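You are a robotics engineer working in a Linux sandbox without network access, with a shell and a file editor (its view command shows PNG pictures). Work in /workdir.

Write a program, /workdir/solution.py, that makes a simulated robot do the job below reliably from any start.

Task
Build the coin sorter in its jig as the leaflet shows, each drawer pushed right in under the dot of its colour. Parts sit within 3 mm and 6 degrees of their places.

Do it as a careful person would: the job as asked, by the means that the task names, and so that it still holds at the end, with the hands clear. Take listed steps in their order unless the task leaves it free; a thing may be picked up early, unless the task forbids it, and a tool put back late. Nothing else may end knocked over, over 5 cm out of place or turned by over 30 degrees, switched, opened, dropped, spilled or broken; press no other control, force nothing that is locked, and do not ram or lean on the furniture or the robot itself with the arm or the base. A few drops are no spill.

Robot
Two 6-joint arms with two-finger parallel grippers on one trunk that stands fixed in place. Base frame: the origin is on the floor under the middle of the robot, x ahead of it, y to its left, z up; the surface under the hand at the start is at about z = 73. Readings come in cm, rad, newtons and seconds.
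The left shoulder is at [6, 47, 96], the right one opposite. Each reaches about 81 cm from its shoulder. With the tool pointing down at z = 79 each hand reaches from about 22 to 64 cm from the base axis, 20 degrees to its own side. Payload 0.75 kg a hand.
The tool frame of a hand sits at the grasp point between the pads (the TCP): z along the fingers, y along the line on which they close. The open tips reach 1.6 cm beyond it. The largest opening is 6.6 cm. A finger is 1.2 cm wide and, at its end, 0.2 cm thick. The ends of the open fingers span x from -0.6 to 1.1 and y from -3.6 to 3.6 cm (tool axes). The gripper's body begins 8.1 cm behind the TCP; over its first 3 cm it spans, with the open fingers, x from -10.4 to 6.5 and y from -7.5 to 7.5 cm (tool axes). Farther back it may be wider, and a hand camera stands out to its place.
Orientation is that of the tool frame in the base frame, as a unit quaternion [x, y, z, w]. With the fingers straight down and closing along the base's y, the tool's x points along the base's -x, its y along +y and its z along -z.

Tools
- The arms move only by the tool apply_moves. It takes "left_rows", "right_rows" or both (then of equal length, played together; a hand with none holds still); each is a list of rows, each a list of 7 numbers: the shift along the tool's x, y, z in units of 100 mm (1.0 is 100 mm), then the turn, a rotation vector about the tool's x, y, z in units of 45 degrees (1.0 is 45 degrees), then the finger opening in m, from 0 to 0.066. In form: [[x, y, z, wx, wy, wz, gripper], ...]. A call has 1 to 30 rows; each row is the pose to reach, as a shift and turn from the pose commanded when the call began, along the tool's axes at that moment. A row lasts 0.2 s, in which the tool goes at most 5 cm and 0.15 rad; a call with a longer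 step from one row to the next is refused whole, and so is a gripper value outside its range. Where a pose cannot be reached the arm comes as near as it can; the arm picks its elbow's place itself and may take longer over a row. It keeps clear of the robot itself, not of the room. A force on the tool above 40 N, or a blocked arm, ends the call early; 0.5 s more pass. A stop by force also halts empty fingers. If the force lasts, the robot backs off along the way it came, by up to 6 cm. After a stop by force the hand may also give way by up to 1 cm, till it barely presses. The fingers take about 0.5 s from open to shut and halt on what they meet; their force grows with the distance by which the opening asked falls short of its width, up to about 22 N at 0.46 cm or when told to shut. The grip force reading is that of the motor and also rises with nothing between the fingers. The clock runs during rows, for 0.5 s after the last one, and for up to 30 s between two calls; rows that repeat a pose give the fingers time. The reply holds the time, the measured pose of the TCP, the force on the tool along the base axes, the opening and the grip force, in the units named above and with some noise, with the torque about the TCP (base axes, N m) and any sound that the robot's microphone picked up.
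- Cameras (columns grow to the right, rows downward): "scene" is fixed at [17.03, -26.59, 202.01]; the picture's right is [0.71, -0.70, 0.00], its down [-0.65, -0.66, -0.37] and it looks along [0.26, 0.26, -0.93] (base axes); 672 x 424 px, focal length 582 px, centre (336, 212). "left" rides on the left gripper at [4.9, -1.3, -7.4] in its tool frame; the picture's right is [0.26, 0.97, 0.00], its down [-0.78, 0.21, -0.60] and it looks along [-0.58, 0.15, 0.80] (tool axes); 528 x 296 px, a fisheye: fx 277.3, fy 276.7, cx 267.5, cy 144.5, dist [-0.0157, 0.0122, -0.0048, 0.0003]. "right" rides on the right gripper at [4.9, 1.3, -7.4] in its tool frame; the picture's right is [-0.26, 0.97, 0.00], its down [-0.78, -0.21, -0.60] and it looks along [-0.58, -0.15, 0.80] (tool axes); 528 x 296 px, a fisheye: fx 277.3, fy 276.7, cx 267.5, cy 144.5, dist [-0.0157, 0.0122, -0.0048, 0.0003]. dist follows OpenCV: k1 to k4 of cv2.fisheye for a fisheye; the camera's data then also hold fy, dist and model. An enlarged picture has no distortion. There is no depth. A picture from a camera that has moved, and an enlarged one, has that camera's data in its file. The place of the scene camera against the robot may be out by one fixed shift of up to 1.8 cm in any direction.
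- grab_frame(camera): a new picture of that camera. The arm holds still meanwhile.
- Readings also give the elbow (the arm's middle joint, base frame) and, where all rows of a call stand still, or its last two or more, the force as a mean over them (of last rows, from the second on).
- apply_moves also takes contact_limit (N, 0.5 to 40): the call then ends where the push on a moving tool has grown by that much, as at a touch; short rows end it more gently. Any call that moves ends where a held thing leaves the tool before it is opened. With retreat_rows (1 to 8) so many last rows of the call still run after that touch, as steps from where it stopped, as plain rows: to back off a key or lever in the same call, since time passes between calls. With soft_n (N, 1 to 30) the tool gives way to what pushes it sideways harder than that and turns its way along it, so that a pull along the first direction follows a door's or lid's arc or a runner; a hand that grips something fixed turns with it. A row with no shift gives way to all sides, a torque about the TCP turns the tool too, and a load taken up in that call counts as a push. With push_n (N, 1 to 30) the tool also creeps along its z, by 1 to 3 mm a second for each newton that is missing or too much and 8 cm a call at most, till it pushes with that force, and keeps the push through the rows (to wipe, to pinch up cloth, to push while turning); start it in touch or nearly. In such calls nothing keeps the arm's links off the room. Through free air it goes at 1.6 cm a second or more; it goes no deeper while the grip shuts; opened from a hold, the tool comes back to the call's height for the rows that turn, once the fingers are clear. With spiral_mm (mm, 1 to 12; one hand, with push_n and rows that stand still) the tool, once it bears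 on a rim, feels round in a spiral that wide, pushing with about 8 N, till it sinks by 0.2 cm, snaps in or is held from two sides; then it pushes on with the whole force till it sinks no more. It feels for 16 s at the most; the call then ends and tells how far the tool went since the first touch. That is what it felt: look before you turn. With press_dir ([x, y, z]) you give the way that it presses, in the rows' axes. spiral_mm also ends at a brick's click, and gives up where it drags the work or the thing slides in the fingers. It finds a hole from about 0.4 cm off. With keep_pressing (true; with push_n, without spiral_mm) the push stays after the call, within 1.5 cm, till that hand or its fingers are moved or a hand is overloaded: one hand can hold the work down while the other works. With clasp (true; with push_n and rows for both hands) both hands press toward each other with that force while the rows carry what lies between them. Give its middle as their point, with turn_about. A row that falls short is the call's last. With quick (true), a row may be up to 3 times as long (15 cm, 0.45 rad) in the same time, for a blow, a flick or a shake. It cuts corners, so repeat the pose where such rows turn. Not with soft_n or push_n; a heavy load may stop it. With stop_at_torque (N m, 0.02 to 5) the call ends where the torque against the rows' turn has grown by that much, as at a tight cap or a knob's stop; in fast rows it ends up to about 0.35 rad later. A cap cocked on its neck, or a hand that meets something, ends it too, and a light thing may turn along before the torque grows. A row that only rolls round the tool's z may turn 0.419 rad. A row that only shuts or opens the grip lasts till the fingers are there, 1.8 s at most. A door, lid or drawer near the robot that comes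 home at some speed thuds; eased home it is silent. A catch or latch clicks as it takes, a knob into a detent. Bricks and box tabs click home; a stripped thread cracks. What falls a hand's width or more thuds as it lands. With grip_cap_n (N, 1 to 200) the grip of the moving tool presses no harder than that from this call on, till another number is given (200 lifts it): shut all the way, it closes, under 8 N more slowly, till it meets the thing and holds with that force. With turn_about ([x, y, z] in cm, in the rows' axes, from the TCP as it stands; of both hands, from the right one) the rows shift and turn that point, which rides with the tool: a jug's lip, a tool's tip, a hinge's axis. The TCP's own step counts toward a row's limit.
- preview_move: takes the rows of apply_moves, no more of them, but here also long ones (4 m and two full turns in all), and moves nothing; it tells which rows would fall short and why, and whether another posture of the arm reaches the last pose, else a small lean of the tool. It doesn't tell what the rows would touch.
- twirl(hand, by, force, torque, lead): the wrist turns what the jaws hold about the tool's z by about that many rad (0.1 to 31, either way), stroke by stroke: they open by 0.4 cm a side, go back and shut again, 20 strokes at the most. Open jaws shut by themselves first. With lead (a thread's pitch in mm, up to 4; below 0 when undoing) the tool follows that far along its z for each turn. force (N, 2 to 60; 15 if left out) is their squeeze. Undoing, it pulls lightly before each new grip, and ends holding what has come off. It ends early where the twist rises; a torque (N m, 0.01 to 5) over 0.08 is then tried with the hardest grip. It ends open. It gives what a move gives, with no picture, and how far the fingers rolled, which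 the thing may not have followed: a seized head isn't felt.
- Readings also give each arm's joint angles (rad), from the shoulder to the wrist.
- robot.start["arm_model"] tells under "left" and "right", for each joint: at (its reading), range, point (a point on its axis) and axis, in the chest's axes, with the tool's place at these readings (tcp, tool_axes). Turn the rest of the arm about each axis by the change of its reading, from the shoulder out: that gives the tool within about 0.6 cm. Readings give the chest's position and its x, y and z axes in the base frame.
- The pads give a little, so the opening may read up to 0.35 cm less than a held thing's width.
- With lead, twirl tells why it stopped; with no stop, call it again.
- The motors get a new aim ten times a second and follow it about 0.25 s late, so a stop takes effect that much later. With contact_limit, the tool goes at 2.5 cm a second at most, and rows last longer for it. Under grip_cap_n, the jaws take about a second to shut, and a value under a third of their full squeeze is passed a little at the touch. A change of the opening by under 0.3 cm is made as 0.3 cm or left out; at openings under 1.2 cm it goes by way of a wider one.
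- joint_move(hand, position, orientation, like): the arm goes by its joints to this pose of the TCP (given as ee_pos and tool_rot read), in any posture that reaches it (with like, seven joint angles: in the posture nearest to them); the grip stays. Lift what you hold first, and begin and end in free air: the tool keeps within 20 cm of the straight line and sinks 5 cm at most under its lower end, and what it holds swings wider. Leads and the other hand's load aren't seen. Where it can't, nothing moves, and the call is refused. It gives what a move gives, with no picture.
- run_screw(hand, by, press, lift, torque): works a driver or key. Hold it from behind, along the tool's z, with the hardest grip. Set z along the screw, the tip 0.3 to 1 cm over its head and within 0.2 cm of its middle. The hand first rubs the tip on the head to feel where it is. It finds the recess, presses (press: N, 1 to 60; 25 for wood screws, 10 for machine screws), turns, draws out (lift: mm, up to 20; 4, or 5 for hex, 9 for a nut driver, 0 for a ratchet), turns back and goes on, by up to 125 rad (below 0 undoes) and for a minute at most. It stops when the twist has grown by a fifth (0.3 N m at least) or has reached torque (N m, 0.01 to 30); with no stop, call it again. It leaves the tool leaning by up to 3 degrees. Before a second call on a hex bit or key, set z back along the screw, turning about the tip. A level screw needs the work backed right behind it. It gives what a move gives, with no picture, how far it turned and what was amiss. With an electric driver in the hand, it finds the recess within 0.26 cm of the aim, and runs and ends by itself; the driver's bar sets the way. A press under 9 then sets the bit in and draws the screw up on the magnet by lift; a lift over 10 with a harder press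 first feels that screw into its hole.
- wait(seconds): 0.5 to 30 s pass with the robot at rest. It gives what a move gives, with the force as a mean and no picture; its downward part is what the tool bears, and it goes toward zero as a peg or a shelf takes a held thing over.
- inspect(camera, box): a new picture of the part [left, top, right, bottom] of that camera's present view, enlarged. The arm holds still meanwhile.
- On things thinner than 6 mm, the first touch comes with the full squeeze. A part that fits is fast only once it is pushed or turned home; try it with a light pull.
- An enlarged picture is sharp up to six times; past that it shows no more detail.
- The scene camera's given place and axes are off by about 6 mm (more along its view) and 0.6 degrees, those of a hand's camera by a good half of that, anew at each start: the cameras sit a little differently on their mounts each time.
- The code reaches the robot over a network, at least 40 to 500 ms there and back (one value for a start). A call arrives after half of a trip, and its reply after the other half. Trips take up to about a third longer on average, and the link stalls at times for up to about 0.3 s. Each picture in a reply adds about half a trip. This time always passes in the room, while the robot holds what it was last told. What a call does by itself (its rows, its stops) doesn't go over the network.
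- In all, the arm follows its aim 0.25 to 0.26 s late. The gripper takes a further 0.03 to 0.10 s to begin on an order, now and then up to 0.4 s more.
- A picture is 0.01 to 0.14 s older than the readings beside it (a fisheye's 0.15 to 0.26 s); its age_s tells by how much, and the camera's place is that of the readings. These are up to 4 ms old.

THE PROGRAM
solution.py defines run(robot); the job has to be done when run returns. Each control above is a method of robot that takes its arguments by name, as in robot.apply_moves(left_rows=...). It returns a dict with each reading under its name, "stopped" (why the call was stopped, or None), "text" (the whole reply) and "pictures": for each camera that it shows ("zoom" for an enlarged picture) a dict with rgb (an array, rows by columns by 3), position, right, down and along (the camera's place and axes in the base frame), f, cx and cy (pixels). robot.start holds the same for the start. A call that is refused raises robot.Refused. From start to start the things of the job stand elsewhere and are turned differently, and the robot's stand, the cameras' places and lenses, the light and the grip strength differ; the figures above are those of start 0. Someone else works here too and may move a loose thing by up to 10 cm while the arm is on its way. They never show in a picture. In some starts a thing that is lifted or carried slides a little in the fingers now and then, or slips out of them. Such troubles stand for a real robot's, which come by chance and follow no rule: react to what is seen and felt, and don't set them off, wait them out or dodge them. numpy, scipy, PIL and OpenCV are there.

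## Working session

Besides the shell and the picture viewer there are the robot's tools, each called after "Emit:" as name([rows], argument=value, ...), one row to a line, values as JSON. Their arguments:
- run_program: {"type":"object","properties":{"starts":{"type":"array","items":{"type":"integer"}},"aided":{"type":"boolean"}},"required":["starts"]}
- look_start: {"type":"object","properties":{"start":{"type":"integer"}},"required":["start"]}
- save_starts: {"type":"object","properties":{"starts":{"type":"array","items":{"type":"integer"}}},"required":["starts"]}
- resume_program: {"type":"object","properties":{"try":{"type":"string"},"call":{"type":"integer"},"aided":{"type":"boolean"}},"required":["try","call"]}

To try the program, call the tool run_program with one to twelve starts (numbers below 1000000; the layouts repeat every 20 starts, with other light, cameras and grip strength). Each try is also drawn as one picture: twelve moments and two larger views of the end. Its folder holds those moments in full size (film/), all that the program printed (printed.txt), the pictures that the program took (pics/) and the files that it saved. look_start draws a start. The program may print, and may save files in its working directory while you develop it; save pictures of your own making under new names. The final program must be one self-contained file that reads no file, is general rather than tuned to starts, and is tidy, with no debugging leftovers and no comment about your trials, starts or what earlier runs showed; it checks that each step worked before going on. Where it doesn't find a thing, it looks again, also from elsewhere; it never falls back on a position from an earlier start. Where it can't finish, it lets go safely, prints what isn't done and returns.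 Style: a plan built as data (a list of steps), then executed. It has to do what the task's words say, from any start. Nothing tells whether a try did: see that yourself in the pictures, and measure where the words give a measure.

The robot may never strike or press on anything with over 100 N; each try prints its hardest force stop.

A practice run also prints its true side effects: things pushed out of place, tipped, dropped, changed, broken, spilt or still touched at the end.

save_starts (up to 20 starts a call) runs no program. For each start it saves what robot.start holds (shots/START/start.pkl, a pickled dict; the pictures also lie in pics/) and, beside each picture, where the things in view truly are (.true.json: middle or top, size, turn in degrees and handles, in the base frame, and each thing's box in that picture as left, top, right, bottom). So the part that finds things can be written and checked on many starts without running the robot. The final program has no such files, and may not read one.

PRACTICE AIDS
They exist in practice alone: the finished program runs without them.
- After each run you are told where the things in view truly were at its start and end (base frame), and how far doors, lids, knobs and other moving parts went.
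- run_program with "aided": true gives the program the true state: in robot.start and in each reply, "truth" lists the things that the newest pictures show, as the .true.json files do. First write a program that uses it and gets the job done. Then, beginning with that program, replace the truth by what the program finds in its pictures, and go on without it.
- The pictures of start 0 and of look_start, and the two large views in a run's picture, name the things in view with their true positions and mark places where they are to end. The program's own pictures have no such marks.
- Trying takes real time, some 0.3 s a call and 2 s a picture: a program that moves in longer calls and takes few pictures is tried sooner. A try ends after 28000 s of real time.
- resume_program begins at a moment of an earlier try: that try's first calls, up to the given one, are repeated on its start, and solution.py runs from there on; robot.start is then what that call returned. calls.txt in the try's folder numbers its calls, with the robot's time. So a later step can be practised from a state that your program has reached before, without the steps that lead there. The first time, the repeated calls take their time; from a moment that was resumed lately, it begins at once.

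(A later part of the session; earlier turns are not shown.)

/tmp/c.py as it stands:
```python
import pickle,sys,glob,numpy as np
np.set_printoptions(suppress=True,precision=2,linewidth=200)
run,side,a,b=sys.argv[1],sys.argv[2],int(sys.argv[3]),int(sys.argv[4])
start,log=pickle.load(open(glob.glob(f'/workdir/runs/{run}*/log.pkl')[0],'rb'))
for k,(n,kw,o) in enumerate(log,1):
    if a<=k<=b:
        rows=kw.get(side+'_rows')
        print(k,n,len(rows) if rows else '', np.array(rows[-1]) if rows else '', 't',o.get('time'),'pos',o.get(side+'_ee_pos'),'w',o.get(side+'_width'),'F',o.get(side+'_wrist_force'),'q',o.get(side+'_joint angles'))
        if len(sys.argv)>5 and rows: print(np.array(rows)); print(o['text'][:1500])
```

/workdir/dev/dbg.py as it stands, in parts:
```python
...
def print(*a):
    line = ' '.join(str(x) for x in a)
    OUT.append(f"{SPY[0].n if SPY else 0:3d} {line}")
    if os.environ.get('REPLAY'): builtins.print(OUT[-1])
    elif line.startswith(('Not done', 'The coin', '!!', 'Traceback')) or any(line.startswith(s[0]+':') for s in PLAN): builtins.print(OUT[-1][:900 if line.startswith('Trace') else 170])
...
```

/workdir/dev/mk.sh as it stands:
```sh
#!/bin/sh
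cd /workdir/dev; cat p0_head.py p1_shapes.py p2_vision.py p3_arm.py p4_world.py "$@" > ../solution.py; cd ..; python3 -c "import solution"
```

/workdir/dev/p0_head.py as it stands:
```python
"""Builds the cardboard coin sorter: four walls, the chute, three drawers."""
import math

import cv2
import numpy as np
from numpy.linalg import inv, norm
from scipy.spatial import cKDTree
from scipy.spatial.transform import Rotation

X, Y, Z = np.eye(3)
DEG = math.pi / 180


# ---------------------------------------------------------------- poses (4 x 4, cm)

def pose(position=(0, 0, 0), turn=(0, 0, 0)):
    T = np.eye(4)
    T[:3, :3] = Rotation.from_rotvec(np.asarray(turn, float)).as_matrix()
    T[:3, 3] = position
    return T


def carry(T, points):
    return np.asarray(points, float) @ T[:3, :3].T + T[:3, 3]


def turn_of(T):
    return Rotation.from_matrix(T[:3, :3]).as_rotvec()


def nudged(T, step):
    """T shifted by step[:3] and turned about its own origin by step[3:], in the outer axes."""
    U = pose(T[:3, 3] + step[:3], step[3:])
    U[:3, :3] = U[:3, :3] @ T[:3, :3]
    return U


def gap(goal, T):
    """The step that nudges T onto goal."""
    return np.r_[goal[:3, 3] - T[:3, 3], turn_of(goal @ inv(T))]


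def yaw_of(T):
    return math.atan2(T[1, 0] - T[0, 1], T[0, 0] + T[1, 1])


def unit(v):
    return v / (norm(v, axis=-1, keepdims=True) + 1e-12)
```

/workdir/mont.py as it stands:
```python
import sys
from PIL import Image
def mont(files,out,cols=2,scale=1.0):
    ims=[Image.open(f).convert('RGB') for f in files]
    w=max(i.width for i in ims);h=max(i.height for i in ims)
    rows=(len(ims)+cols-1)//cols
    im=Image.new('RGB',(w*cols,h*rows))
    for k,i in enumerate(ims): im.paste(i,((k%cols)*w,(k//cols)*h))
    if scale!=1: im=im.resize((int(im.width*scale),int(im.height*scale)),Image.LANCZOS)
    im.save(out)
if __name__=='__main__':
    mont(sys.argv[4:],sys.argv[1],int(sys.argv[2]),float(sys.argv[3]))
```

View /tmp/m.png

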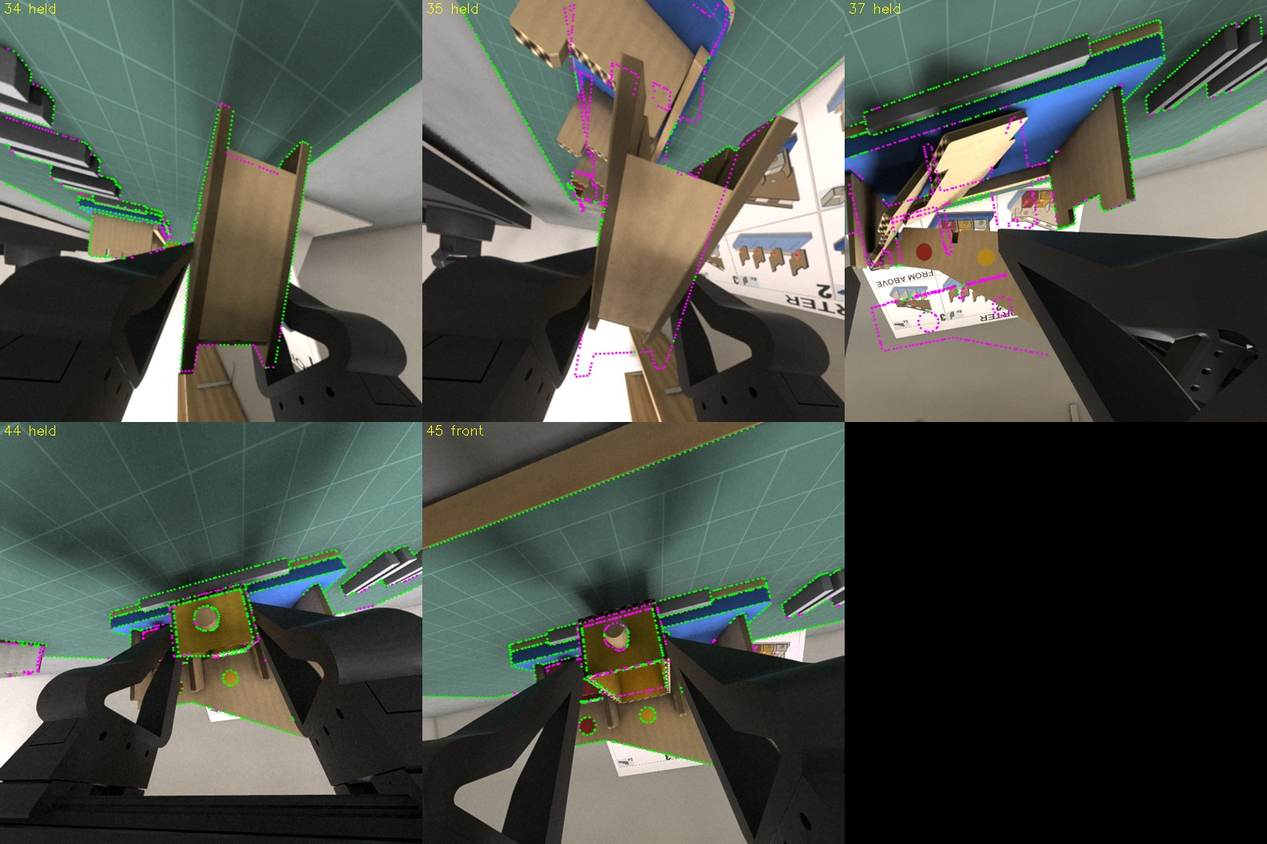

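```bash
cd /workdir/runs; for s in 4 6 8 9; do echo == $s; sed -n '/STEP set the chute/,/STEP push in the red/p' 017_start$s/debug.txt | cut -c1-260; done
```

```text
== 4
127 STEP set the chute into the notches
130     chute 149 points, 74% 19764 0.98 [11.   18.54 -0.  ] [ 0.28 -0.08 -0.07]
130 take chute left 2 376 points, 75% 195 points, 92% [-0.24 -0.1   0.06] [ 0.3  -0.34 -0.05] [v29]
134 grip 3.93 [-0.12  0.08  0.02] [-0.04  0.01 -0.15]
136 held [(324 points, 84%, 136 points, 84%)] [-0.16 -0.07  0.02] [ 0.28 -0.26  0.09] 108 points, 57% slid [-0.45  0.01  0.1 ] [-1.01 -0.27 -3.45] at [10.6  18.5   2.45] [-0.83 -0.17 -3.35] [v30]
140 held [(339 points, 76%, 144 points, 99%), (701 points, 85%, 73 points, 59%)] [-0.01 -0.18  0.01] [ 0.45 -0.    0.  ] 284 points, 85% slid [ 0.4  -0.06  0.06] [0.62 0.15 2.87] at [-0.6  -0.1  10.64] [ 1.41 -0.02  2.55] [v31] [v32]
144       down [ 0.02 -0.03  2.09] [-0.24 -0.07 -0.14] [ 2.2 -1.3  2.8]
145       down [ 0.02 -0.02  1.45] [-0.06 -0.28 -0.19] [ 2.2 -0.1  2.5]
146       down [-0.02 -0.04  0.64] [-0.06 -0.25 -0.28] [1.5 0.2 2.3]
147       down [-0.02 -0.17  0.18] [-0.32 -0.34 -0.22] [ 1.4 -0.1  4. ]
148       down [-0.02 -0.18  0.17] [-0.32 -0.26 -0.08] [-0.5 -0.8  6.5]
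150 held [(295 points, 78%, 128 points, 91%), (500 points, 77%, 117 points, 72%)] [-0.03 -0.07 -0.05] [ 0.07 -0.17 -0.09] 172 points, 77% slid [-0.04  0.02 -0.07] [0.19 1.25 0.32] at [-1.08 -0.13  6.07] [-0.5   0.81  0.11] [v33] [v34]
150 RESULT chute 0 [-0.08 -0.13  0.07] [-0.5   0.81  0.11]
155 CONFIRM chute [456 points, 78%, 683 points, 81%] 190 points, 92% [-0.03  0.02  0.03] [-0.03  0.15 -0.39] [v35] [v36]
155 STEP push in the red drawer
== 6
135 STEP set the chute into the notches
138     chute 133 points, 69% 18987 0.97 [11.03 18.52 -0.02] [ 0.32 -0.09  0.11]
138 take chute left 2 390 points, 83% 184 points, 87% [-0.15 -0.    0.01] [ 0.29 -0.08 -0.03] [v33]
142 grip 3.97 [-0.29  0.2  -0.08] [-0.17 -0.14  0.04]
144 held [(322 points, 79%, 147 points, 85%)] [-0.07 -0.02 -0.01] [ 0.13 -0.23  0.01] 144 points, 69% slid [ 0.05  0.02 -0.01] [ 0.12  0.28 -0.93] at [11.15 18.47  2.02] [ 0.22 -0.04 -0.54] [v34]
148 held [(352 points, 83%, 138 points, 97%), (689 points, 85%, 70 points, 59%)] [ 0.03 -0.11 -0.02] [ 0.24  0.03 -0.11] 304 points, 86% slid [-0.03 -0.06  0.19] [-0.47 -0.19  0.3 ] at [-0.84  0.19 10.64] [ 0.25 -0.27 -0.51] [v35] [v36]
154       down [0.05 0.08 1.83] [ 0.14 -0.05  0.23] [ 2.3 -0.7  1.5]
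155       down [-0.02  0.15  0.9 ] [ 0.63  0.21 -0.15] [-5.5  3.6  1.9]
156       down [0.08 0.09 0.27] [0.32 0.13 0.09] [2.4 0.6 3. ]
157       down [ 0.03 -0.23  0.2 ] [-0.29  0.04  0.13] [-5.7  2.8  6.2]
158       down [ 0.03 -0.23  0.18] [-0.21 -0.03  0.17] [-1.3  0.   6.6]
160 held [(312 points, 80%, 113 points, 77%), (486 points, 75%, 117 points, 71%)] [-0.03 -0.01 -0.03] [-0.24 -0.19 -0.22] 181 points, 80% slid [ 0.11 -0.   -0.16] [0.52 0.24 0.38] at [-0.91 -0.19  6.07] [-0.21 -0.04  0.4 ] [v37] [v38]
160 RESULT chute 0 [ 0.09 -0.19  0.07] [-0.21 -0.04  0.4 ]
165 CONFIRM chute [544 points, 90%, 661 points, 80%] 212 points, 91% [0.07 0.01 0.03] [ 0.02 -0.08  0.19] [v39] [v40]
165 STEP push in the red drawer
== 8
123 STEP set the chute into the notches
126     chute 145 points, 75% 18245 0.96 [11.01 18.51 -0.03] [ 0.23 -0.25 -0.01]
126 take chute left 2 349 points, 77% 175 points, 84% [ 0.28  0.19 -0.01] [-0.22  0.07 -0.48] [v29]
131 grip 3.94 [ 0.35 -0.14  0.06] [ 0.07 -0.06 -0.54]
133 held [(318 points, 78%, 150 points, 82%)] [ 0.27  0.12 -0.08] [-0.12 -0.25 -0.37] 106 points, 52% slid [-0.12 -0.   -0.1 ] [-0.2   0.3   0.55] at [10.63 18.62  2.06] [0.06 0.4  0.58] [v30]
137 held [(359 points, 84%, 134 points, 87%), (717 points, 84%, 47 points, 42%)] [ 0.06  0.23 -0.05] [ 0.37  0.52 -0.65] 288 points, 76% slid [0.25 0.01 0.42] [-0.41 -1.11  1.67] at [-0.38  0.62 10.94] [ 0.41 -1.07  1.14] [v31] [v32]
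141       down [-0.1   0.1   1.64] [0.31 0.26 0.01] [2.  0.6 1.1]
142       down [-0.18  0.12  0.91] [0.59 0.56 0.06] [-8.1  3.9  1.7]
143       down [-0.07  0.11  0.18] [0.46 0.73 0.24] [-6.8  4.7  2.8]
144       down [-0.05 -0.03  0.07] [0.01 0.65 0.26] [-1.4  0.5  7.3]
145       down [-0.02 -0.11  0.09] [-0.29  0.57  0.3 ] [ 3.7 -1.5  6. ]
147 held [(340 points, 80%, 109 points, 76%), (514 points, 80%, 104 points, 67%)] [0.04 0.25 0.05] [-0.12  0.22 -0.72] 177 points, 78% slid [-0.04  0.01 -0.21] [0.67 0.76 0.4 ] at [-1.07 -0.06  6.04] [-0.16  1.06  0.56] [v33] [v34]
147 RESULT chute 0 [-0.07 -0.06  0.04] [-0.16  1.06  0.56]
152 CONFIRM chute [544 points, 88%, 689 points, 83%] 207 points, 95% [0.   0.02 0.02] [0.01 0.61 0.22] [v35] [v36]
152 STEP push in the red drawer
== 9
143 STEP set the chute into the notches
146     chute 138 points, 68% 20851 0.98 [11.01 18.52  0.02] [ 0.15 -0.17 -0.05]
146 take chute left 2 367 points, 74% 202 points, 94% [-0.38 -0.26 -0.04] [ 0.58 -0.52  0.39] [v33]
150 grip 3.94 [-0.    0.08  0.15] [-0.33  0.15 -0.15]
152 held [(310 points, 79%, 146 points, 86%)] [-0.36 -0.22 -0.11] [ 0.45 -0.59  0.45] 135 points, 71% slid [-0.77 -0.23  0.08] [-0.57 -0.23 -3.5 ] at [10.1  18.35  2.39] [-0.3  -0.05 -3.52] [v34]
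156 held [(372 points, 79%, 150 points, 97%), (682 points, 85%, 85 points, 62%)] [-0.05 -0.27 -0.03] [ 0.47 -0.32  0.45] 253 points, 84% slid [ 0.89  0.19 -0.14] [ 2.13 -1.57  5.55] at [ 0.04  0.21 10.17] [ 3.33 -2.11  6.05] [v35] [v36]
159       down [-0.17 -0.03  1.81] [ 0.08  0.27 -0.19] [2.3 0.1 2.4]
160       down [-0.3   0.02  1.06] [ 0.25  0.78 -0.24] [-1.7  1.2  2.6]
161       down [-0.2   0.    0.31] [-0.03  0.62 -0.02] [ 1.8 -0.3  2.6]
162       down [ 0.   -0.11  0.16] [-0.49  0.24  0.07] [-3.1  3.5  6.3]
163       down [-0.   -0.11  0.16] [-0.37  0.14  0.04] [ 2.3 -0.6  2.7]
165 held [(298 points, 83%, 118 points, 86%), (533 points, 83%, 121 points, 69%)] [-0.12 -0.19 -0.07] [ 0.21 -0.32  0.2 ] 195 points, 78% slid [ 0.02  0.01 -0.09] [0.17 0.51 0.49] at [-1.12 -0.09  6.05] [-0.39  0.63  0.25] [v37] [v38]
165 RESULT chute 0 [-0.12 -0.09  0.05] [-0.39  0.63  0.25]
170 CONFIRM chute [524 points, 92%, 677 points, 83%] 204 points, 89% [-0.07  0.03  0.04] [ 0.07  0.28 -0.31] [v39] [v40]
170 STEP push in the red drawer
```

```bash
cd /workdir/runs; for s in 4 6 9; do echo == $s; sed -n '/STEP push in the red/,$p' 017_start$s/debug.txt | grep -v -E 'points, [0-9]+% [0-9]+ 0\.|overview|lowered|turned' | cut -c1-200; done
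```

```text
== 4
155 STEP push in the red drawer
158 take red drawer right 0 525 points, 63% 212 points, 93% [ 0.    0.01 -0.02] [-0.05 -0.    0.02] [v37]
163 grip 4.96 [-0.16  0.15  0.03] [ 0.01 -0.08  0.  ]
166 held [(398 points, 73%, 157 points, 66%)] [ 0.02 -0.01 -0.03] [0.02 0.11 0.05] 197 points, 83% slid [0.2  0.15 0.11] [ 0.35 -0.56 -0.2 ] at [-12.17  -6.16   3.44] [-0.1   2.4   7.65] [v38]
168       hover [-5.35  0.29  0.49] [-0.29  3.35  8.08] [-1.9 -4.1 -2.7]
169       touch [-3.86  0.36  0.7 ] [-0.17  2.89  8.24] [-5.  -7.   2.9]
170       swept [-3.51 -0.05  0.58] [-0.04  2.94  7.93] [ 1.5  5.6 -1.1]
173       under [-1.29 -0.11  0.21] [ 0.08  2.95 -0.09] [-6.1 -7.1  2.8]
174       in [ 0.15 -0.09  0.25] [ 0.03  2.86 -0.13] [-5.8 -7.5  2.9]
175 held [(385 points, 75%, 193 points, 78%)] [-0.01 -0.03 -0.02] [0.04 0.01 0.08] 191 points, 84% slid [-0.05  0.04 -0.03] [0.18 0.18 0.28] at [-4.92 -5.87  2.22] [0.24 2.94 0.17] [v39]
175 RESULT drawer 0 0.07458642172733976
180 front 506 points, 78% 134 points, 82% [-4.    0.07  0.03] [ 0.33 -0.25  0.58] [v40]
186       push [-3.71  0.14  0.85] [-7.6 -6.6  2.8]
187       push [-3.72  0.19  0.86] [ 0.   5.9 -3. ]
189 front 492 points, 82% 130 points, 89% [ 0.44  0.03 -0.02] [0.4  0.24 0.95] [v41]
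189 STEP push in the yellow drawer
191 take yellow drawer right 2 353 points, 85% 285 points, 87% [ 0.03 -0.05  0.02] [-0.07 -0.   -0.02] [v42]
196 grip 4.96 [-0.19  0.33 -0.09] [-0.41 -0.15 -0.04]
199 held [(346 points, 83%, 164 points, 62%)] [ 0.02  0.02 -0.  ] [0.   0.13 0.02] 201 points, 84% slid [0.27 0.23 0.25] [-0.13 -0.78 -1.92] at [-12.12  -0.36   3.55] [-0.6   1.58  6.37] [v43]
202       hover [-5.24  0.27  0.53] [-0.33  2.93  7.88] [ 4.9  8.8 -3. ]
203       touch [-4.06  0.02  0.52] [-0.44  2.98  7.71] [-4.8 -8.7  2.9]
204       swept [-3.68 -0.23  0.38] [-0.57  3.    8.04] [ 2.8  7.6 -1.8]
207       under [-1.33 -0.26  0.11] [-0.1   3.29 -0.52] [-5.2 -9.   2.4]
208       in [0.23 0.02 0.12] [ 0.14  3.26 -0.34] [ -7.8 -11.2   1.9]
209 held [(408 points, 83%, 232 points, 84%)] [-0.   -0.03 -0.03] [ 0.05 -0.02  0.05] 197 points, 85% slid [-0.05  0.01  0.01] [ 0.21  0.34 -0.22] at [-4.84  0.    2.13] [ 0.38  3.45 -0.53] [v44]
209 RESULT drawer 0 0.1561711642071768
214 front 480 points, 86% 150 points, 86% [-3.82  0.08  0.01] [0.02 0.17 0.34] [v45]
221       push [-3.78  0.22  0.72] [-8.3 -5.5  3.1]
222       push [-3.77  0.28  0.76] [-1.4  2.4 -1.7]
224 front 567 points, 93% 127 points, 84% [ 0.38 -0.05  0.01] [ 0.56  0.34 -1.22] [v46]
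224 STEP push in the white drawer
226 take white drawer right 1 241 points, 85% 169 points, 77% [-0.01  0.05 -0.01] [-0.12  0.04  0.03] [v47]
230 grip 4.96 [0.07 0.08 0.18] [0.11 0.11 0.11]
233 held [(371 points, 88%, 129 points, 51%)] [ 0.01 -0.03 -0.  ] [-0.    0.09 -0.05] 181 points, 85% slid [0.18 0.06 0.09] [-0.34 -0.75 -0.66] at [-12.43   5.04   2.93] [-1.18  2.18  6.97] [v48]
235       hover [-5.36  0.37  0.58] [-0.24  2.89  8.18] [ -3.6 -11.    2.9]
236       touch [-3.85  0.08  0.52] [-0.36  2.94  7.73] [-3.7 -5.6  3. ]
237       swept [-3.66 -0.14  0.3 ] [-0.56  2.95  8.17] [ 4.2 14.1 -4.3]
240       under [-1.16 -0.18  0.1 ] [-0.19  2.82 -0.31] [ -6.3 -14.7   2.8]
241       in [ 0.24 -0.14  0.06] [-0.18  2.9  -0.23] [ -8.  -16.1   3. ]
242 held [(504 points, 80%, 190 points, 80%)] [ 0.   -0.04 -0.  ] [ 0.01  0.   -0.  ] 165 points, 77% slid [-0.08 -0.04 -0.03] [-0.05  0.18 -0.72] at [-4.84  5.62  2.04] [-0.24  2.99 -0.9 ] [v49]
242 RESULT drawer 0 0.14960656105353198
245 push in the white drawer: the right arm has no clear way
258 SURVEY [('white drawer', '[-4.9   5.69  1.87] [-0.11  1.42 -0.41]')] [v50] [v51] [v52] [v53]
261 front 554 points, 83% 81 points, 60% [-3.75 -0.1   0.01] [-0.03 -0.11  0.11] [v54]
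265       push [-3.64  0.08  0.68] [-5.7  6.8  3.9]
266       push [-3.58 -0.04  0.81] [-1.1 -0.4 -2.4]
268 front 563 points, 83% 87 points, 73% [ 0.53 -0.03 -0.08] [-0.39  0.76 -0.41] [v55]
268 STEP clear the hands
269 The coin sorter is built.
== 6
165 STEP push in the red drawer
168 take red drawer right 0 541 points, 67% 214 points, 93% [-0.04  0.12  0.03] [-0.02  0.02  0.09] [v41]
171 grip 4.96 [-0.09  0.03  0.12] [0.09 0.26 0.09]
174 held [(390 points, 67%, 177 points, 72%)] [-0.05  0.06  0.  ] [ 0.1 -0.  -0. ] 207 points, 85% slid [0.26 0.07 0.12] [ 0.24 -0.76  0.31] at [-12.03  -6.23   3.55] [-0.01  1.69  8.54] [v42]
179       hover [-5.44  0.25  0.42] [-0.46  3.16  8.01] [-1.3 -1.8 -2.8]
180       touch [-3.96  0.27  0.73] [-0.11  2.94  8.14] [-3.3 -6.1  2.5]
181       swept [-3.68 -0.09  0.58] [-0.26  3.04  8.21] [-1.5 -2.1  2.3]
184       under [-1.31 -0.04  0.18] [0.06 2.78 0.11] [-5.4 -6.1  3.1]
185       in [-0.07 -0.04  0.11] [-0.04  2.8  -0.17] [-6.4 -7.7  2.6]
186 held [(358 points, 74%, 193 points, 81%)] [ 0.02 -0.1  -0.07] [ 0.13 -0.12  0.09] 194 points, 84% slid [-0.06 -0.03  0.02] [-0.05  0.16 -0.31] at [-5.05 -6.04  2.04] [-0.07  2.83 -0.38] [v43]
186 RESULT drawer 0 -0.05993312731327549
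191 front 473 points, 74% 129 points, 81% [-4.19 -0.01 -0.  ] [0.17 0.1  0.67] [v44]
196       push [-3.55 -0.14  0.94] [-5.  -7.9  3.6]
197       push [-3.54 -0.1   0.89] [-1.3 -1.4  2.6]
199 front 514 points, 83% 128 points, 86% [ 0.21 -0.16  0.03] [-0.26  0.21 -0.94] [v45]
199 STEP push in the yellow drawer
201 take yellow drawer right 2 348 points, 83% 284 points, 90% [-0.03 -0.09  0.08] [0.1  0.05 0.06] [v46]
206 grip 4.96 [-0.05  0.03  0.14] [-0.05  0.38  0.74]
209 held [(361 points, 79%, 222 points, 80%)] [ 0.06  0.11 -0.04] [0.1  0.09 0.02] 207 points, 87% slid [ 0.1  -0.07  0.2 ] [ 0.11 -0.57 -0.84] at [-11.84  -0.25   4.34] [0.   1.15 7.35] [v47]
211       hover [-5.35  0.33  0.5 ] [-0.13  2.9   7.94] [-3.9 -9.   2.5]
212       touch [-3.98  0.26  0.52] [-0.1   2.89  7.95] [-4.  -9.   2.6]
213       swept [-3.65 -0.22  0.17] [-0.39  3.14  8.09] [ 5.2 11.7 -3.4]
216       under [-1.35 -0.16  0.06] [-0.25  3.06  0.2 ] [-6.3 -7.6  1.7]
217       in [ 0.07 -0.08  0.02] [-0.23  3.17  0.24] [ -6.8 -11.5   2.2]
218 held [(406 points, 82%, 245 points, 90%)] [-0.   -0.07 -0.11] [ 0.09 -0.03  0.02] 201 points, 84% slid [0.05 0.03 0.06] [ 0.08 -1.08 -0.05] at [-4.92 -0.29  2.  ] [-0.17  1.98  0.18] [v48]
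218 RESULT drawer 0 0.075386767118371
223 front 489 points, 84% 135 points, 82% [-3.97 -0.11  0.01] [0.39 0.08 1.76] [v49]
230       push [-3.56 -0.08  0.81] [-6.6 -8.2  3.2]
231       push [-3.58 -0.02  0.78] [-3.3 -5.3  2.9]
233 front 549 points, 88% 121 points, 83% [ 0.21 -0.14  0.05] [0.16 0.31 0.12] [v50]
233 STEP push in the white drawer
235 take white drawer right 1 197 points, 72% 183 points, 86% [-0.07  0.06  0.11] [-0.19 -0.02  0.04] [v51]
240 grip 4.96 [0.07 0.01 0.17] [-0.23  0.25  0.2 ]
243 held [(326 points, 78%, 153 points, 61%)] [ 0.04  0.03 -0.02] [0.04 0.1  0.  ] 171 points, 82% slid [0.17 0.03 0.13] [ 0.04 -0.54  0.72] at [-12.13   5.19   2.92] [-0.64  2.83  8.66] [v52]
248       hover [-5.4   0.16  0.37] [-0.43  3.1   8.02] [ 2.3  5.  -2.9]
249       touch [-3.8   0.01  0.66] [-0.67  3.16  7.8 ] [ -5.5 -10.6   2.5]
250       swept [-3.58 -0.16  0.49] [-0.61  2.73  8.18] [ 4.5 13.7 -2.8]
253       under [-1.36 -0.08  0.24] [-0.05  2.89 -0.09] [ -7.4 -12.5   3. ]
254       in [ 0.27 -0.03  0.14] [ 0.02  3.05 -0.39] [ -7.9 -15.9   3. ]
255 held [(474 points, 83%, 205 points, 84%)] [ 0.03 -0.08 -0.06] [ 0.04 -0.04  0.12] 175 points, 83% slid [ 0.01  0.01 -0.  ] [-0.02  0.13  0.59] at [-4.7   5.65  2.1 ] [0.01 3.05 0.3 ] [v53]
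255 RESULT drawer 0 0.2900498180925868
258 push in the white drawer: the right arm has no clear way
271 SURVEY [('white drawer', '[-4.78  5.69  1.9 ] [ 0.05  1.01 -0.63]')] [v54] [v55] [v56] [v57]
274 front 632 points, 75% 117 points, 67% [-3.57 -0.06 -0.01] [-0.3  -0.13  0.09] [v58]
281       push [-3.71 -0.04  0.87] [-7.3  6.8  4.2]
282       push [-3.69 -0.09  0.87] [-4.7  1.9  2.3]
284 front 621 points, 78% 112 points, 83% [ 0.39 -0.   -0.16] [-0.35  2.66 -0.42] [v59]
284 STEP clear the hands
285 The coin sorter is built.
== 9
170 STEP push in the red drawer
173 take red drawer right 0 495 points, 63% 203 points, 94% [ 0.03 -0.02  0.06] [-0.03  0.15  0.01] [v41]
179 grip 4.95 [ 0.03  0.09 -0.03] [-0.1  -0.05 -0.3 ]
182 held [(453 points, 71%, 168 points, 68%)] [-0.02  0.04 -0.03] [0.09 0.21 0.09] 238 points, 88% slid [0.05 0.05 0.12] [-0.36  0.46 -0.8 ] at [-12.43  -6.31   3.71] [-0.71  3.25  7.38] [v42]
187       hover [-5.21  0.53  0.8 ] [0.19 2.81 8.15] [ 1.5  0.2 -4. ]
188       touch [-4.12  0.26  0.99] [0.47 2.76 7.77] [-4.8 -6.4  3.1]
189       swept [-3.68 -0.2   0.9 ] [-0.09  2.73  7.91] [0.4 3.  1.7]
192       under [-1.3  -0.1   0.29] [ 0.22  2.79 -0.17] [-6.  -6.7  2.9]
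193       in [ 0.15 -0.16  0.25] [ 0.11  2.71 -0.21] [-5.1 -6.6  3.2]
194 held [(438 points, 81%, 191 points, 82%)] [-0.02 -0.02 -0.05] [0.1  0.08 0.15] 185 points, 83% slid [-0.01 -0.02  0.  ] [ 0.15  0.18 -0.34] at [-4.85 -6.02  2.21] [ 0.27  2.78 -0.48] [v43]
194 RESULT drawer 0 0.1457119103783171
199 front 508 points, 75% 136 points, 80% [-3.89 -0.07  0.  ] [0.21 0.12 1.44] [v44]
203       push [-3.52 -0.13  0.77] [-5.9 -6.2  2.9]
204       push [-3.54  0.01  0.82] [-3.5 -4.6  0.2]
206 front 554 points, 85% 100 points, 63% [ 0.33 -0.05  0.02] [0.39 0.05 0.63] [v45]
206 STEP push in the yellow drawer
208 take yellow drawer right 2 337 points, 81% 285 points, 89% [ 0.05 -0.03  0.06] [0.03 0.   0.16] [v46]
214 grip 4.95 [-0.21  0.02 -0.23] [-0.11 -0.27  0.23]
217 held [(411 points, 85%, 212 points, 79%)] [-0.02  0.06 -0.03] [0.08 0.14 0.1 ] 199 points, 83% slid [ 0.16 -0.02  0.09] [ 0.05 -0.78 -0.94] at [-12.03  -0.52   4.06] [-0.09  1.23  7.11] [v47]
222       hover [-5.33  0.21  0.55] [-0.38  3.08  7.87] [-4.4 -6.5  2.5]
223       touch [-4.03  0.41  0.56] [-0.22  3.    8.05] [-5.4 -8.7  2.8]
224       swept [-3.57 -0.22  0.14] [-0.3   3.03  7.9 ] [ 5.5 10.2 -3.2]
227       under [-1.2  -0.25  0.26] [-0.13  2.65 -0.08] [-7.4 -8.8  2.5]
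228       in [ 0.36 -0.1   0.29] [0.13 2.56 0.13] [ -7.3 -12.4   1.9]
229 held [(434 points, 84%, 239 points, 89%)] [-0.02 -0.02 -0.07] [ 0.07 -0.05  0.11] 170 points, 82% slid [0.02 0.   0.12] [ 0.18 -1.63  0.58] at [-4.62 -0.2   2.33] [0.31 0.75 0.73] [v48]
229 RESULT drawer 0 0.37746293044428025
234 front 503 points, 84% 147 points, 85% [-3.67 -0.11  0.02] [0.2  0.18 1.39] [v49]
237       push [-3.48 -0.06  0.75] [ -7.1 -10.2   3.8]
238       push [-3.53 -0.04  0.76] [ 5.1  9.6 -3.4]
240 front 586 points, 91% 154 points, 89% [ 0.14 -0.02  0.06] [0.78 0.42 0.3 ] [v50]
246       push [-3.49 -0.25  0.9 ] [ -8.6 -10.6   3.7]
247       push [-3.49 -0.06  0.86] [ -8.1 -10.1   2.7]
249 front 602 points, 90% 122 points, 74% [ 0.02 -0.01  0.08] [0.36 0.69 0.25] [v51]
253       push [-3.45  0.05  1.11] [-10.   -9.2   2.9]
254       push [-3.45 -0.08  0.86] [-8.1 -9.2  3.4]
256 front 595 points, 90% 127 points, 77% [-0.05  0.02  0.09] [0.34 0.84 0.41] [v52]
256 push in the yellow drawer: the yellow drawer does not go home
269 SURVEY [('yellow drawer', '[-0.75 -0.05  1.87] [ 0.33  0.71 -0.25]'), ('white drawer', '[ -7.49 -26.49   0.04] [ 0.11 -0.58 -0.13]')] [v53] [v54] [v55] [v56]
271 front 622 points, 84% 123 points, 84% [ 0.31 -0.05  0.01] [-0.01  0.5  -0.06] [v57]
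276       push [-3.49 -0.27  0.68] [ -7.5 -10.4   3. ]
277       push [-3.5  -0.05  0.74] [ -6.1 -11.4   3.1]
279 front 589 points, 89% 119 points, 77% [ 0.33 -0.14  0.03] [ 0.06  0.09 -0.9 ] [v58]
279 STEP push in the white drawer
281 take white drawer right 1 189 points, 69% 176 points, 82% [ 0.   -0.04  0.1 ] [-0.18  0.14 -0.04] [v59]
289 grip 4.95 [-0.16  0.04 -0.07] [ 0.12 -0.31  0.26]
292 held [(342 points, 72%, 148 points, 56%)] [ 0.    0.02 -0.  ] [0.1  0.11 0.04] 185 points, 84% slid [0.06 0.02 0.08] [-0.17 -0.41 -0.6 ] at [-12.34   5.23   3.12] [-0.69  2.74  7.16] [v60]
294       hover [-5.26  0.32  0.63] [-0.26  2.82  8.13] [ -4.1 -11.6   3.9]
295       touch [-3.8   0.07  0.64] [-0.33  2.75  7.98] [ -5.4 -10.9   3.4]
296       swept [-3.69 -0.17  0.23] [-0.42  3.1   8.19] [ 4.9 12.9 -4.1]
299       under [-1.52 -0.11  0.11] [-0.14  3.22 -0.03] [ -8.1 -13.2   3.3]
300       in [ 0.17 -0.06  0.14] [0.2  3.11 0.  ] [ -8.  -15.5   2.6]
301 held [(536 points, 82%, 208 points, 85%)] [-0.   -0.11 -0.06] [0.09 0.14 0.11] 176 points, 83% slid [-0.01  0.01  0.13] [-0.34 -0.48 -0.07] at [-4.83  5.58  2.19] [-0.15  2.68  0.  ] [v61]
301 RESULT drawer 0 0.16248814535344103
307 front 539 points, 77% 95 points, 66% [-3.89 -0.13  0.09] [ 0.09 -0.85  0.69] [v62]
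311       push [-3.45  0.17  0.88] [-4.1  5.9  3.2]
312       push [-3.48  0.13  0.86] [ 2.8 -4.3 -1.7]
314 front 576 points, 85% 92 points, 83% [ 0.27 -0.   -0.07] [-0.25  0.8  -0.23] [v63]
314 STEP clear the hands
315 The coin sorter is built.
```

```bash
cd /workdir/runs; python3 ../mont.py /tmp/m.png 3 1.0 017_start9/v050.jpg 017_start9/v052.jpg 017_start9/v063.jpg 017_start4/v041.jpg 017_start4/v046.jpg 017_start4/v055.jpg; cd ..; python3 /tmp/c.py 017_start9 right 234 256;  python3 /tmp/c.py 017_start9 left 305 315
```

```text
234 inspect   t None pos None w None F None q None
235 apply_moves 3 [ 0.03  0.02  0.21  0.    0.   -0.01  0.03] t 487.2 pos [43.16, -1.05, 79.68] w 2.54 F [-5.1, -8.4, 3.4] q [1.127, 0.899, 0.0, 1.278, -1.059, 0.916, 1.805]
236 apply_moves 10 [-0.29  0.02  0.4   0.    0.01  0.01  0.03] t 490.0 pos [48.17, -0.96, 79.14] w 2.54 F [-6.7, -8.8, 2.6] q [1.042, 0.988, 0.0, 1.105, -1.012, 0.895, 1.672]
237 apply_moves 5 [-0.04 -0.02  0.11  0.   -0.01 -0.01  0.03] t 491.8 pos [49.11, -1.04, 78.58] w 2.54 F [-7.1, -10.2, 3.8] q [1.028, 1.018, 0.0, 1.07, -1.014, 0.89, 1.651]
238 apply_moves 5 [-0.11  0.04 -0.12 -0.02 -0.01  0.02  0.03] t 493.6 pos [49.06, -1.02, 78.59] w 2.54 F [5.1, 9.6, -3.4] q [1.03, 1.018, 0.0, 1.07, -1.014, 0.892, 1.656]
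239 apply_moves 6 [ 0.18 -0.01 -0.46 -0.   -0.01 -0.    0.03] t 495.6 pos [44.56, -0.96, 79.62] w 2.54 F [5.8, 11.1, -5.3] q [1.103, 0.923, 0.0, 1.223, -1.038, 0.916, 1.752]
240 inspect   t None pos None w None F None q None
241 apply_moves 3 [-0.03 -0.02  0.31  0.01  0.01 -0.01  0.03] t 498.5 pos [46.99, -1.02, 80.18] w 2.54 F [-6.4, -10.6, 3.7] q [1.063, 0.944, 0.0, 1.164, -1.033, 0.899, 1.712]
242 apply_moves 2 [ 0.06  0.01  0.05  0.    0.01 -0.01  0.03] t 499.6 pos [47.0, -0.86, 79.39] w 2.54 F [-6.2, -10.0, 3.6] q [1.063, 0.963, 0.0, 1.148, -1.026, 0.895, 1.703]
243 apply_moves 2 [-0.08 -0.   -0.07 -0.   -0.02  0.01  0.03] t 500.8 pos [47.11, -0.91, 79.55] w 2.54 F [1.5, 1.7, -0.1] q [1.063, 0.963, 0.0, 1.148, -1.038, 0.901, 1.709]
244 apply_moves 2 [-0.02  0.01 -0.03 -0.01  0.01  0.01  0.03] t 502.0 pos [46.93, -0.92, 79.34] w 2.54 F [3.4, 6.8, -2.2] q [1.063, 0.963, 0.0, 1.148, -1.023, 0.901, 1.705]
245 apply_moves 4 [ 0.05 -0.02  0.21  0.01  0.01 -0.02  0.03] t 503.6 pos [48.06, -0.97, 79.0] w 2.54 F [-5.2, -11.2, 2.0] q [1.044, 0.986, 0.0, 1.115, -1.018, 0.887, 1.674]
246 apply_moves 5 [-0.08 -0.03  0.12  0.01 -0.01  0.01  0.03] t 505.4 pos [49.13, -1.21, 78.68] w 2.54 F [-8.6, -10.6, 3.7] q [1.026, 1.009, 0.0, 1.084, -1.019, 0.885, 1.655]
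247 apply_moves 5 [ 0.01  0.02 -0.02 -0.   -0.   -0.    0.03] t 507.2 pos [49.14, -1.02, 78.64] w 2.54 F [-8.1, -10.1, 2.7] q [1.028, 1.014, 0.0, 1.075, -1.019, 0.885, 1.656]
248 apply_moves 6 [ 0.08  0.02 -0.57 -0.02 -0.01  0.02  0.03] t 509.2 pos [44.6, -1.04, 79.7] w 2.54 F [6.0, 10.6, -6.6] q [1.103, 0.92, 0.0, 1.23, -1.045, 0.915, 1.758]
249 inspect   t None pos None w None F None q None
250 apply_moves 3 [-0.01 -0.02  0.3   0.01  0.02 -0.    0.03] t 512.0 pos [46.83, -1.04, 80.12] w 2.54 F [-5.8, -10.4, 3.0] q [1.065, 0.941, 0.0, 1.171, -1.031, 0.901, 1.712]
251 apply_moves 2 [ 0.05  0.01  0.05  0.    0.   -0.01  0.03] t 513.2 pos [46.81, -0.99, 79.28] w 2.54 F [-6.2, -10.1, 3.9] q [1.065, 0.96, 0.0, 1.161, -1.033, 0.895, 1.716]
252 apply_moves 4 [-0.08  0.    0.11  0.    0.   -0.    0.03] t 514.8 pos [48.21, -0.91, 79.11] w 2.54 F [-5.1, -9.9, 2.6] q [1.044, 0.99, 0.0, 1.108, -1.025, 0.892, 1.682]
253 apply_moves 5 [-0.09 -0.05  0.13  0.01 -0.01  0.    0.03] t 516.6 pos [49.16, -0.94, 78.86] w 2.54 F [-10.0, -9.2, 2.9] q [1.026, 1.011, 0.0, 1.073, -1.012, 0.883, 1.648]
254 apply_moves 5 [ 0.04 -0.01 -0.01  0.01  0.   -0.01  0.03] t 518.4 pos [49.16, -1.07, 78.62] w 2.54 F [-8.1, -9.2, 3.4] q [1.025, 1.014, 0.0, 1.072, -1.004, 0.887, 1.639]
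255 apply_moves 6 [ 0.09  0.06 -0.59 -0.03 -0.01  0.02  0.03] t 520.5 pos [44.59, -1.0, 79.73] w 2.54 F [5.7, 11.0, -4.4] q [1.103, 0.922, 0.0, 1.225, -1.035, 0.918, 1.745]
256 inspect   t None pos None w None F None q None
305 apply_moves   t 629.1 pos [33.84, 47.68, 100.86] w 1.99 F [1.1, -0.3, -0.2] q [-0.003, -0.478, 0.0, 2.243, -0.033, 1.025, -0.061]
306 apply_moves 27 [ 0.01 -4.44  1.97  0.1  -0.6   0.05  0.03] t 635.6 pos [38.05, 4.09, 80.27] w 2.57 F [0.0, -1.2, 2.8] q [1.171, 0.695, 0.0, 1.672, -1.248, 0.744, 1.991]
307 inspect   t None pos None w None F None q None
308 apply_moves 3 [-0.05 -0.05  0.14  0.01 -0.02 -0.01  0.03] t 638.6 pos [39.04, 3.69, 79.41] w 2.57 F [-4.0, 6.5, 3.3] q [1.154, 0.731, 0.0, 1.637, -1.265, 0.726, 1.993]
309 apply_moves 2 [-0.03 -0.    0.01 -0.   -0.02 -0.01  0.03] t 639.8 pos [39.18, 3.53, 79.54] w 2.57 F [-4.4, 5.3, 2.8] q [1.154, 0.733, 0.0, 1.634, -1.279, 0.728, 2.002]
310 apply_moves 10 [-0.35  0.07  0.41  0.   -0.   -0.    0.03] t 642.6 pos [44.69, 3.45, 79.51] w 2.57 F [-4.4, 7.0, 2.6] q [1.052, 0.798, 0.0, 1.503, -1.262, 0.684, 1.888]
311 apply_moves 5 [-0.03  0.03  0.11 -0.   -0.    0.01  0.03] t 644.4 pos [45.67, 3.64, 79.04] w 2.57 F [-4.1, 5.9, 3.2] q [1.033, 0.819, 0.0, 1.478, -1.262, 0.674, 1.862]
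312 apply_moves 5 [-0.08 -0.03 -0.08  0.01 -0.01 -0.01  0.03] t 646.2 pos [45.63, 3.6, 79.02] w 2.57 F [2.8, -4.3, -1.7] q [1.033, 0.819, 0.0, 1.478, -1.258, 0.672, 1.861]
313 apply_moves 6 [ 0.16 -0.08 -0.48  0.01  0.   -0.01  0.03] t 648.2 pos [40.9, 3.45, 80.19] w 2.57 F [4.2, -7.2, -4.3] q [1.121, 0.737, 0.0, 1.595, -1.253, 0.716, 1.943]
314 inspect   t None pos None w None F None q None
315 apply_moves 27 [-0.61  4.29 -2.3  -0.13  0.64 -0.04  0.03] t 656.5 pos [33.83, 47.65, 100.85] w 2.57 F [4.5, -0.8, -0.1] q [-0.009, -0.476, 0.0, 2.241, -0.024, 1.028, -0.075]
```

View /tmp/m.png

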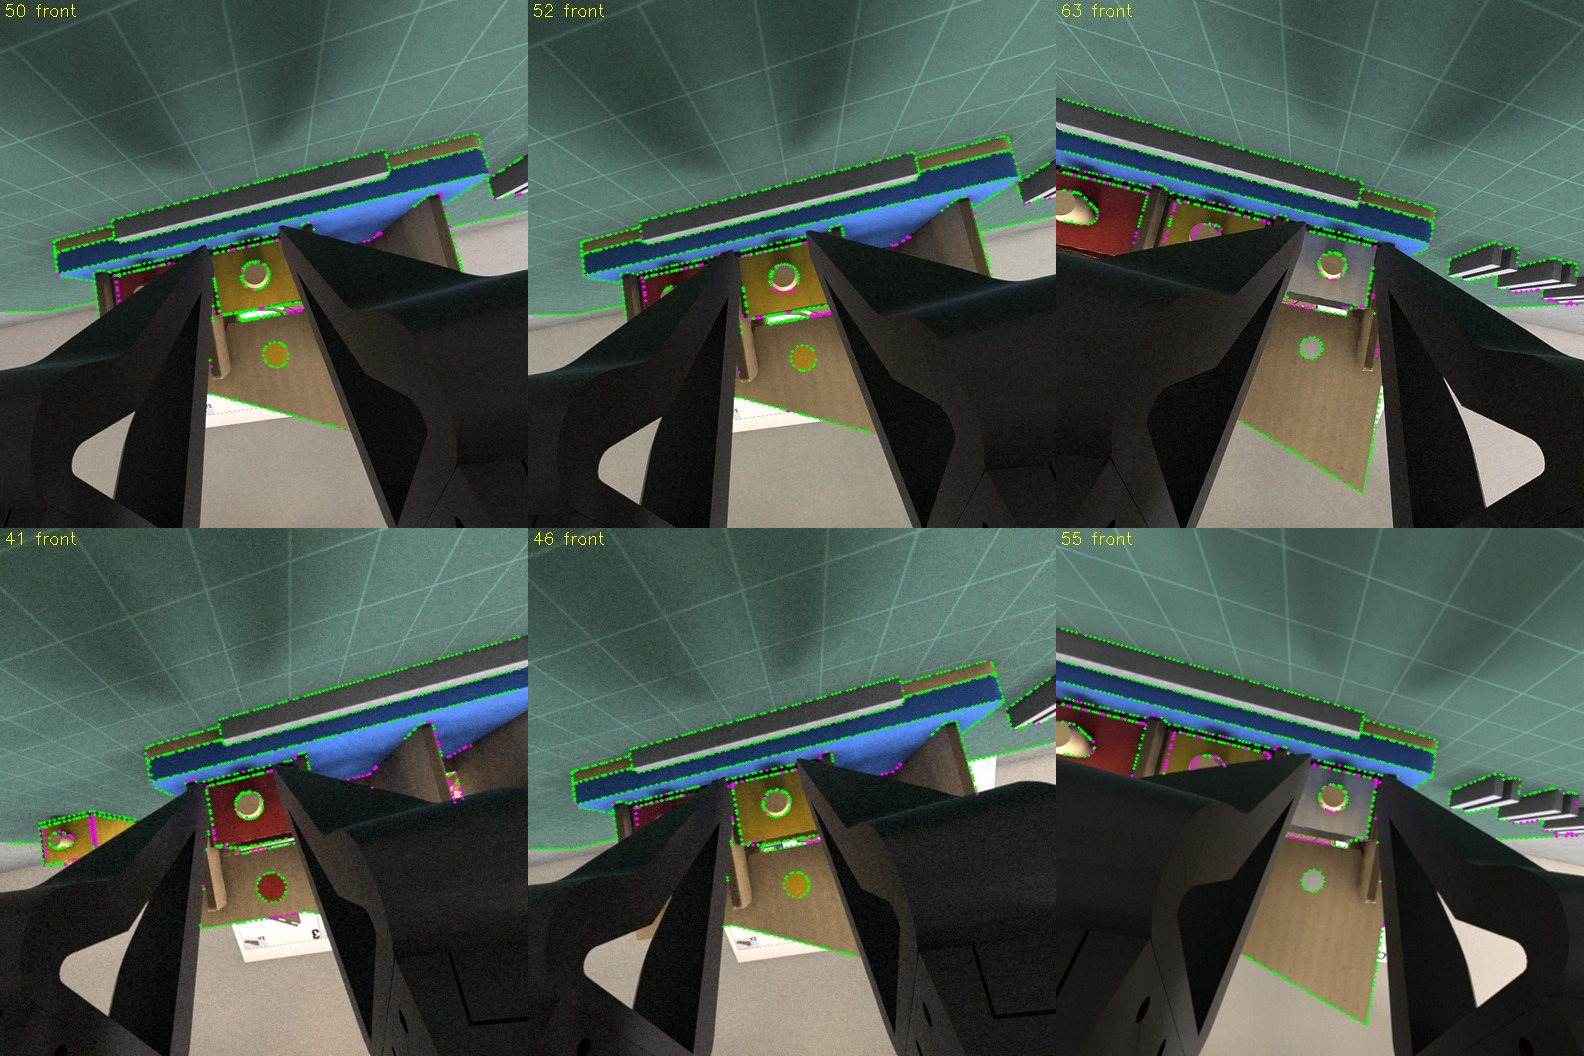

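```bash
cd /workdir/runs; ls 017_start15/pics | wc -l; ls 017_start15/pics | tail -30 | tr '\n' ' '; ls 017_start15/film; sed -n 160,170p 017_start15/calls.txt | cut -c1-150; du -sh . ; df -h . | tail -1
```

```text
100
168_zoom.json 168_zoom.png 170_zoom.json 170_zoom.png 180_zoom.json 180_zoom.png 184_zoom.json 184_zoom.png 188_zoom.json 188_zoom.png 195_zoom.json 195_zoom.png 200_zoom.json 200_zoom.png 203_zoom.json 203_zoom.png 204_zoom.json 204_zoom.png 211_zoom.json 211_zoom.png 212_zoom.json 212_zoom.png 215_zoom.json 215_zoom.png 216_zoom.json 216_zoom.png 220_zoom.json 220_zoom.png 224_zoom.json 224_zoom.png 00_0s.png
01_19s.png
02_66s.png
03_86s.png
04_105s.png
05_128s.png
06_158s.png
07_193s.png
08_240s.png
09_289s.png
10_347s.png
11_403s.png
160 350.9 s apply_moves
161 351.9 s apply_moves
162 353.6 s apply_moves
163 354.6 s apply_moves
164 357.1 s apply_moves
165 358.5 s apply_moves
166 358.6 s inspect
167 363.6 s apply_moves
168 365.2 s apply_moves
169 366.9 s apply_moves
170 367.0 s inspect
904M	.
/dev/vda        252G  2.4G   79G   3% /
```

```bash
cd /workdir/dev; cat > e6.py <<'E'

def experiment(robot):
    rows = np.array([[-0.2,0.05,-0.13,-0.01,-0.01,0.01],[-0.36,0.06,-0.25,-0.01,0,0.01],[-0.52,0.08,-0.37,-0.01,0,0.01],[-0.68,0.09,-0.5,-0.01,0,0.01],[-0.68,0.09,-0.5,-0.01,0,0.01],
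      [-0.78,-0.05,-0.31,0,0,0],[-0.92,-0.18,-0.14,0.01,0,0],[-1.04,-0.32,0.01,0.02,0,0],[-1.17,-0.47,0.16,0.03,0,0.01],[-1.29,-0.63,0.31,0.03,0,0.01],[-1.42,-0.79,0.45,0.04,0,0.01],[-1.53,-0.97,0.58,0.05,0,0.02],[-1.65,-1.14,0.71,0.06,-0.01,0.02],[-1.76,-1.33,0.83,0.07,-0.01,0.02]])
    Ts = [pose(r[:3]*10, r[3:]*45*DEG) for r in rows]
    last = np.eye(4)
    for a, b in ((0,5),(5,7),(7,9),(9,10),(10,11),(11,12),(12,14)):
        steps = [inv(last) @ T for T in Ts[a:b]]; last = Ts[b-1]
        o = robot.apply_moves(left_rows=[[*map(float, T[:3,3]/10), *map(float, turn_of(T)/(45*DEG)), 0.0] for T in steps])
        t = robot.grab_frame(camera='scene')
        builtins.print(b, o['left_ee_pos'], o['left_wrist_force'], o['left_width'], [(x['centre'], x['yaw'], x['tilt'], x['foot_top_z']) for x in t['truth'] if 'chute' in x['name']], [x['tilt'] for x in t['truth'] if 'wall' in x['name']])
E
./mk.sh p5_steps.py dbg.py e6.py
```

```text
(no output)
```

Emit:
resume_program(try="017_start15", call=166, aided=true)

```text
start 15: the program ran to its end; ended at 367 s after 14 calls; force stops 0; side effects: sorter chute is still touched; sorter wall does not stay where it was left; picture: runs/018_start15/film.png
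truly, at the start (base frame, cm): sorter wall middle [52.0, 6.0, 78.9], turned -90.0 degrees; sorter wall middle [52.0, 10.2, 78.9], turned -90.0 degrees; sorter wall middle [52.0, 14.4, 78.9], turned -90.0 degrees; sorter wall middle [52.0, 18.6, 78.9], turned -90.0 degrees; coin chute middle [65.0, 8.5, 79.8], turned -90.0 degrees; white coin drawer middle [45.9, -36.5, 76.8], turned -90.0 degrees; yellow coin drawer middle [58.9, -32.0, 76.8], turned -90.0 degrees; red coin drawer middle [45.9, -27.5, 76.8], turned -90.0 degrees; sorter plinth middle [53.0, -10.0, 76.5], turned -90.0 degrees; sorter board middle [54.0, -10.0, 74.7], turned -90.0 degrees
truly, at the end (base frame, cm): sorter wall middle [52.9, -18.7, 79.7], turned 90.0 degrees; sorter wall middle [52.9, -12.9, 79.7], turned 90.0 degrees; sorter wall middle [52.3, -7.5, 80.3], turned 90.0 degrees; sorter wall middle [52.0, -2.8, 80.4], turned -90.0 degrees; coin chute middle [57.2, -6.3, 86.8], turned -73.0 degrees; white coin drawer middle [45.9, -36.5, 76.8], turned -90.0 degrees; yellow coin drawer middle [58.9, -32.0, 76.8], turned -90.0 degrees; red coin drawer middle [45.9, -27.5, 76.8], turned -90.0 degrees; sorter plinth middle [52.9, -10.0, 76.5], turned -90.0 degrees; sorter board middle [54.0, -10.0, 74.7], turned -90.0 degrees; sorter leaflet middle [80.5, -10.0, 86.3], turned -90.0 degrees
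5 [64.65, 14.76, 90.79] [0.0, -0.5, -4.4] 3.88 [([66.0, 9.6, 86.1], -79.0, 22, [77.8, 94.4])] [0, 0, 0, 0]
7 [62.59, 10.34, 90.88] [17.6, -6.5, -2.4] 3.88 [([64.0, 5.1, 86.2], -79.0, 22, [77.9, 94.5])] [0, 0, 0, 0]
9 [60.1, 6.2, 90.74] [16.1, -7.5, -2.3] 3.88 [([61.3, 0.9, 86.0], -81.0, 22, [77.6, 94.4])] [0, 0, 0, 0]
10 [58.75, 4.08, 90.67] [16.9, -8.0, -2.8] 3.88 [([60.0, -1.3, 86.0], -81.0, 22, [77.6, 94.4])] [0, 0, 0, 0]
11 [57.52, 2.18, 90.76] [13.3, -7.6, -3.1] 3.88 [([58.8, -3.1, 86.0], -80.0, 22, [77.6, 94.4])] [0, 0, 0, 7]
12 [56.82, 1.08, 91.25] [17.9, -6.8, -0.9] 3.88 [([58.3, -4.1, 86.3], -79.0, 25, [77.5, 95.2])] [0, 0, 3, 14]
14 [55.05, -1.77, 92.23] [20.9, -5.1, 1.8] 3.96 [([57.2, -6.2, 86.7], -73.0, 35, [76.9, 96.5])] [0, 0, 12, 26]
```

```bash
cd /workdir/dev; cat > e6.py <<'E'

def experiment(robot):
    def tell(b, o):
        t = robot.grab_frame(camera='scene')
        builtins.print(b, o['time'], o['left_ee_pos'], o['left_wrist_force'], o['left_width'], [(x['centre'], x['yaw'], x['tilt'], x['foot_top_z']) for x in t['truth'] if 'chute' in x['name']])
    tell('first', robot.apply_moves(left_rows=[[0.0]*7], grip_cap_n=CAP))
    tell('still', robot.apply_moves(left_rows=[[0.0]*7]*10))
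    for k in range(8):
        tell(k, robot.apply_moves(left_rows=[[-0.16, 0.02, -0.12, 0, 0, 0, 0.0]]))
CAP = 200
E
./mk.sh p5_steps.py dbg.py e6.py
```

```text
(no output)
```

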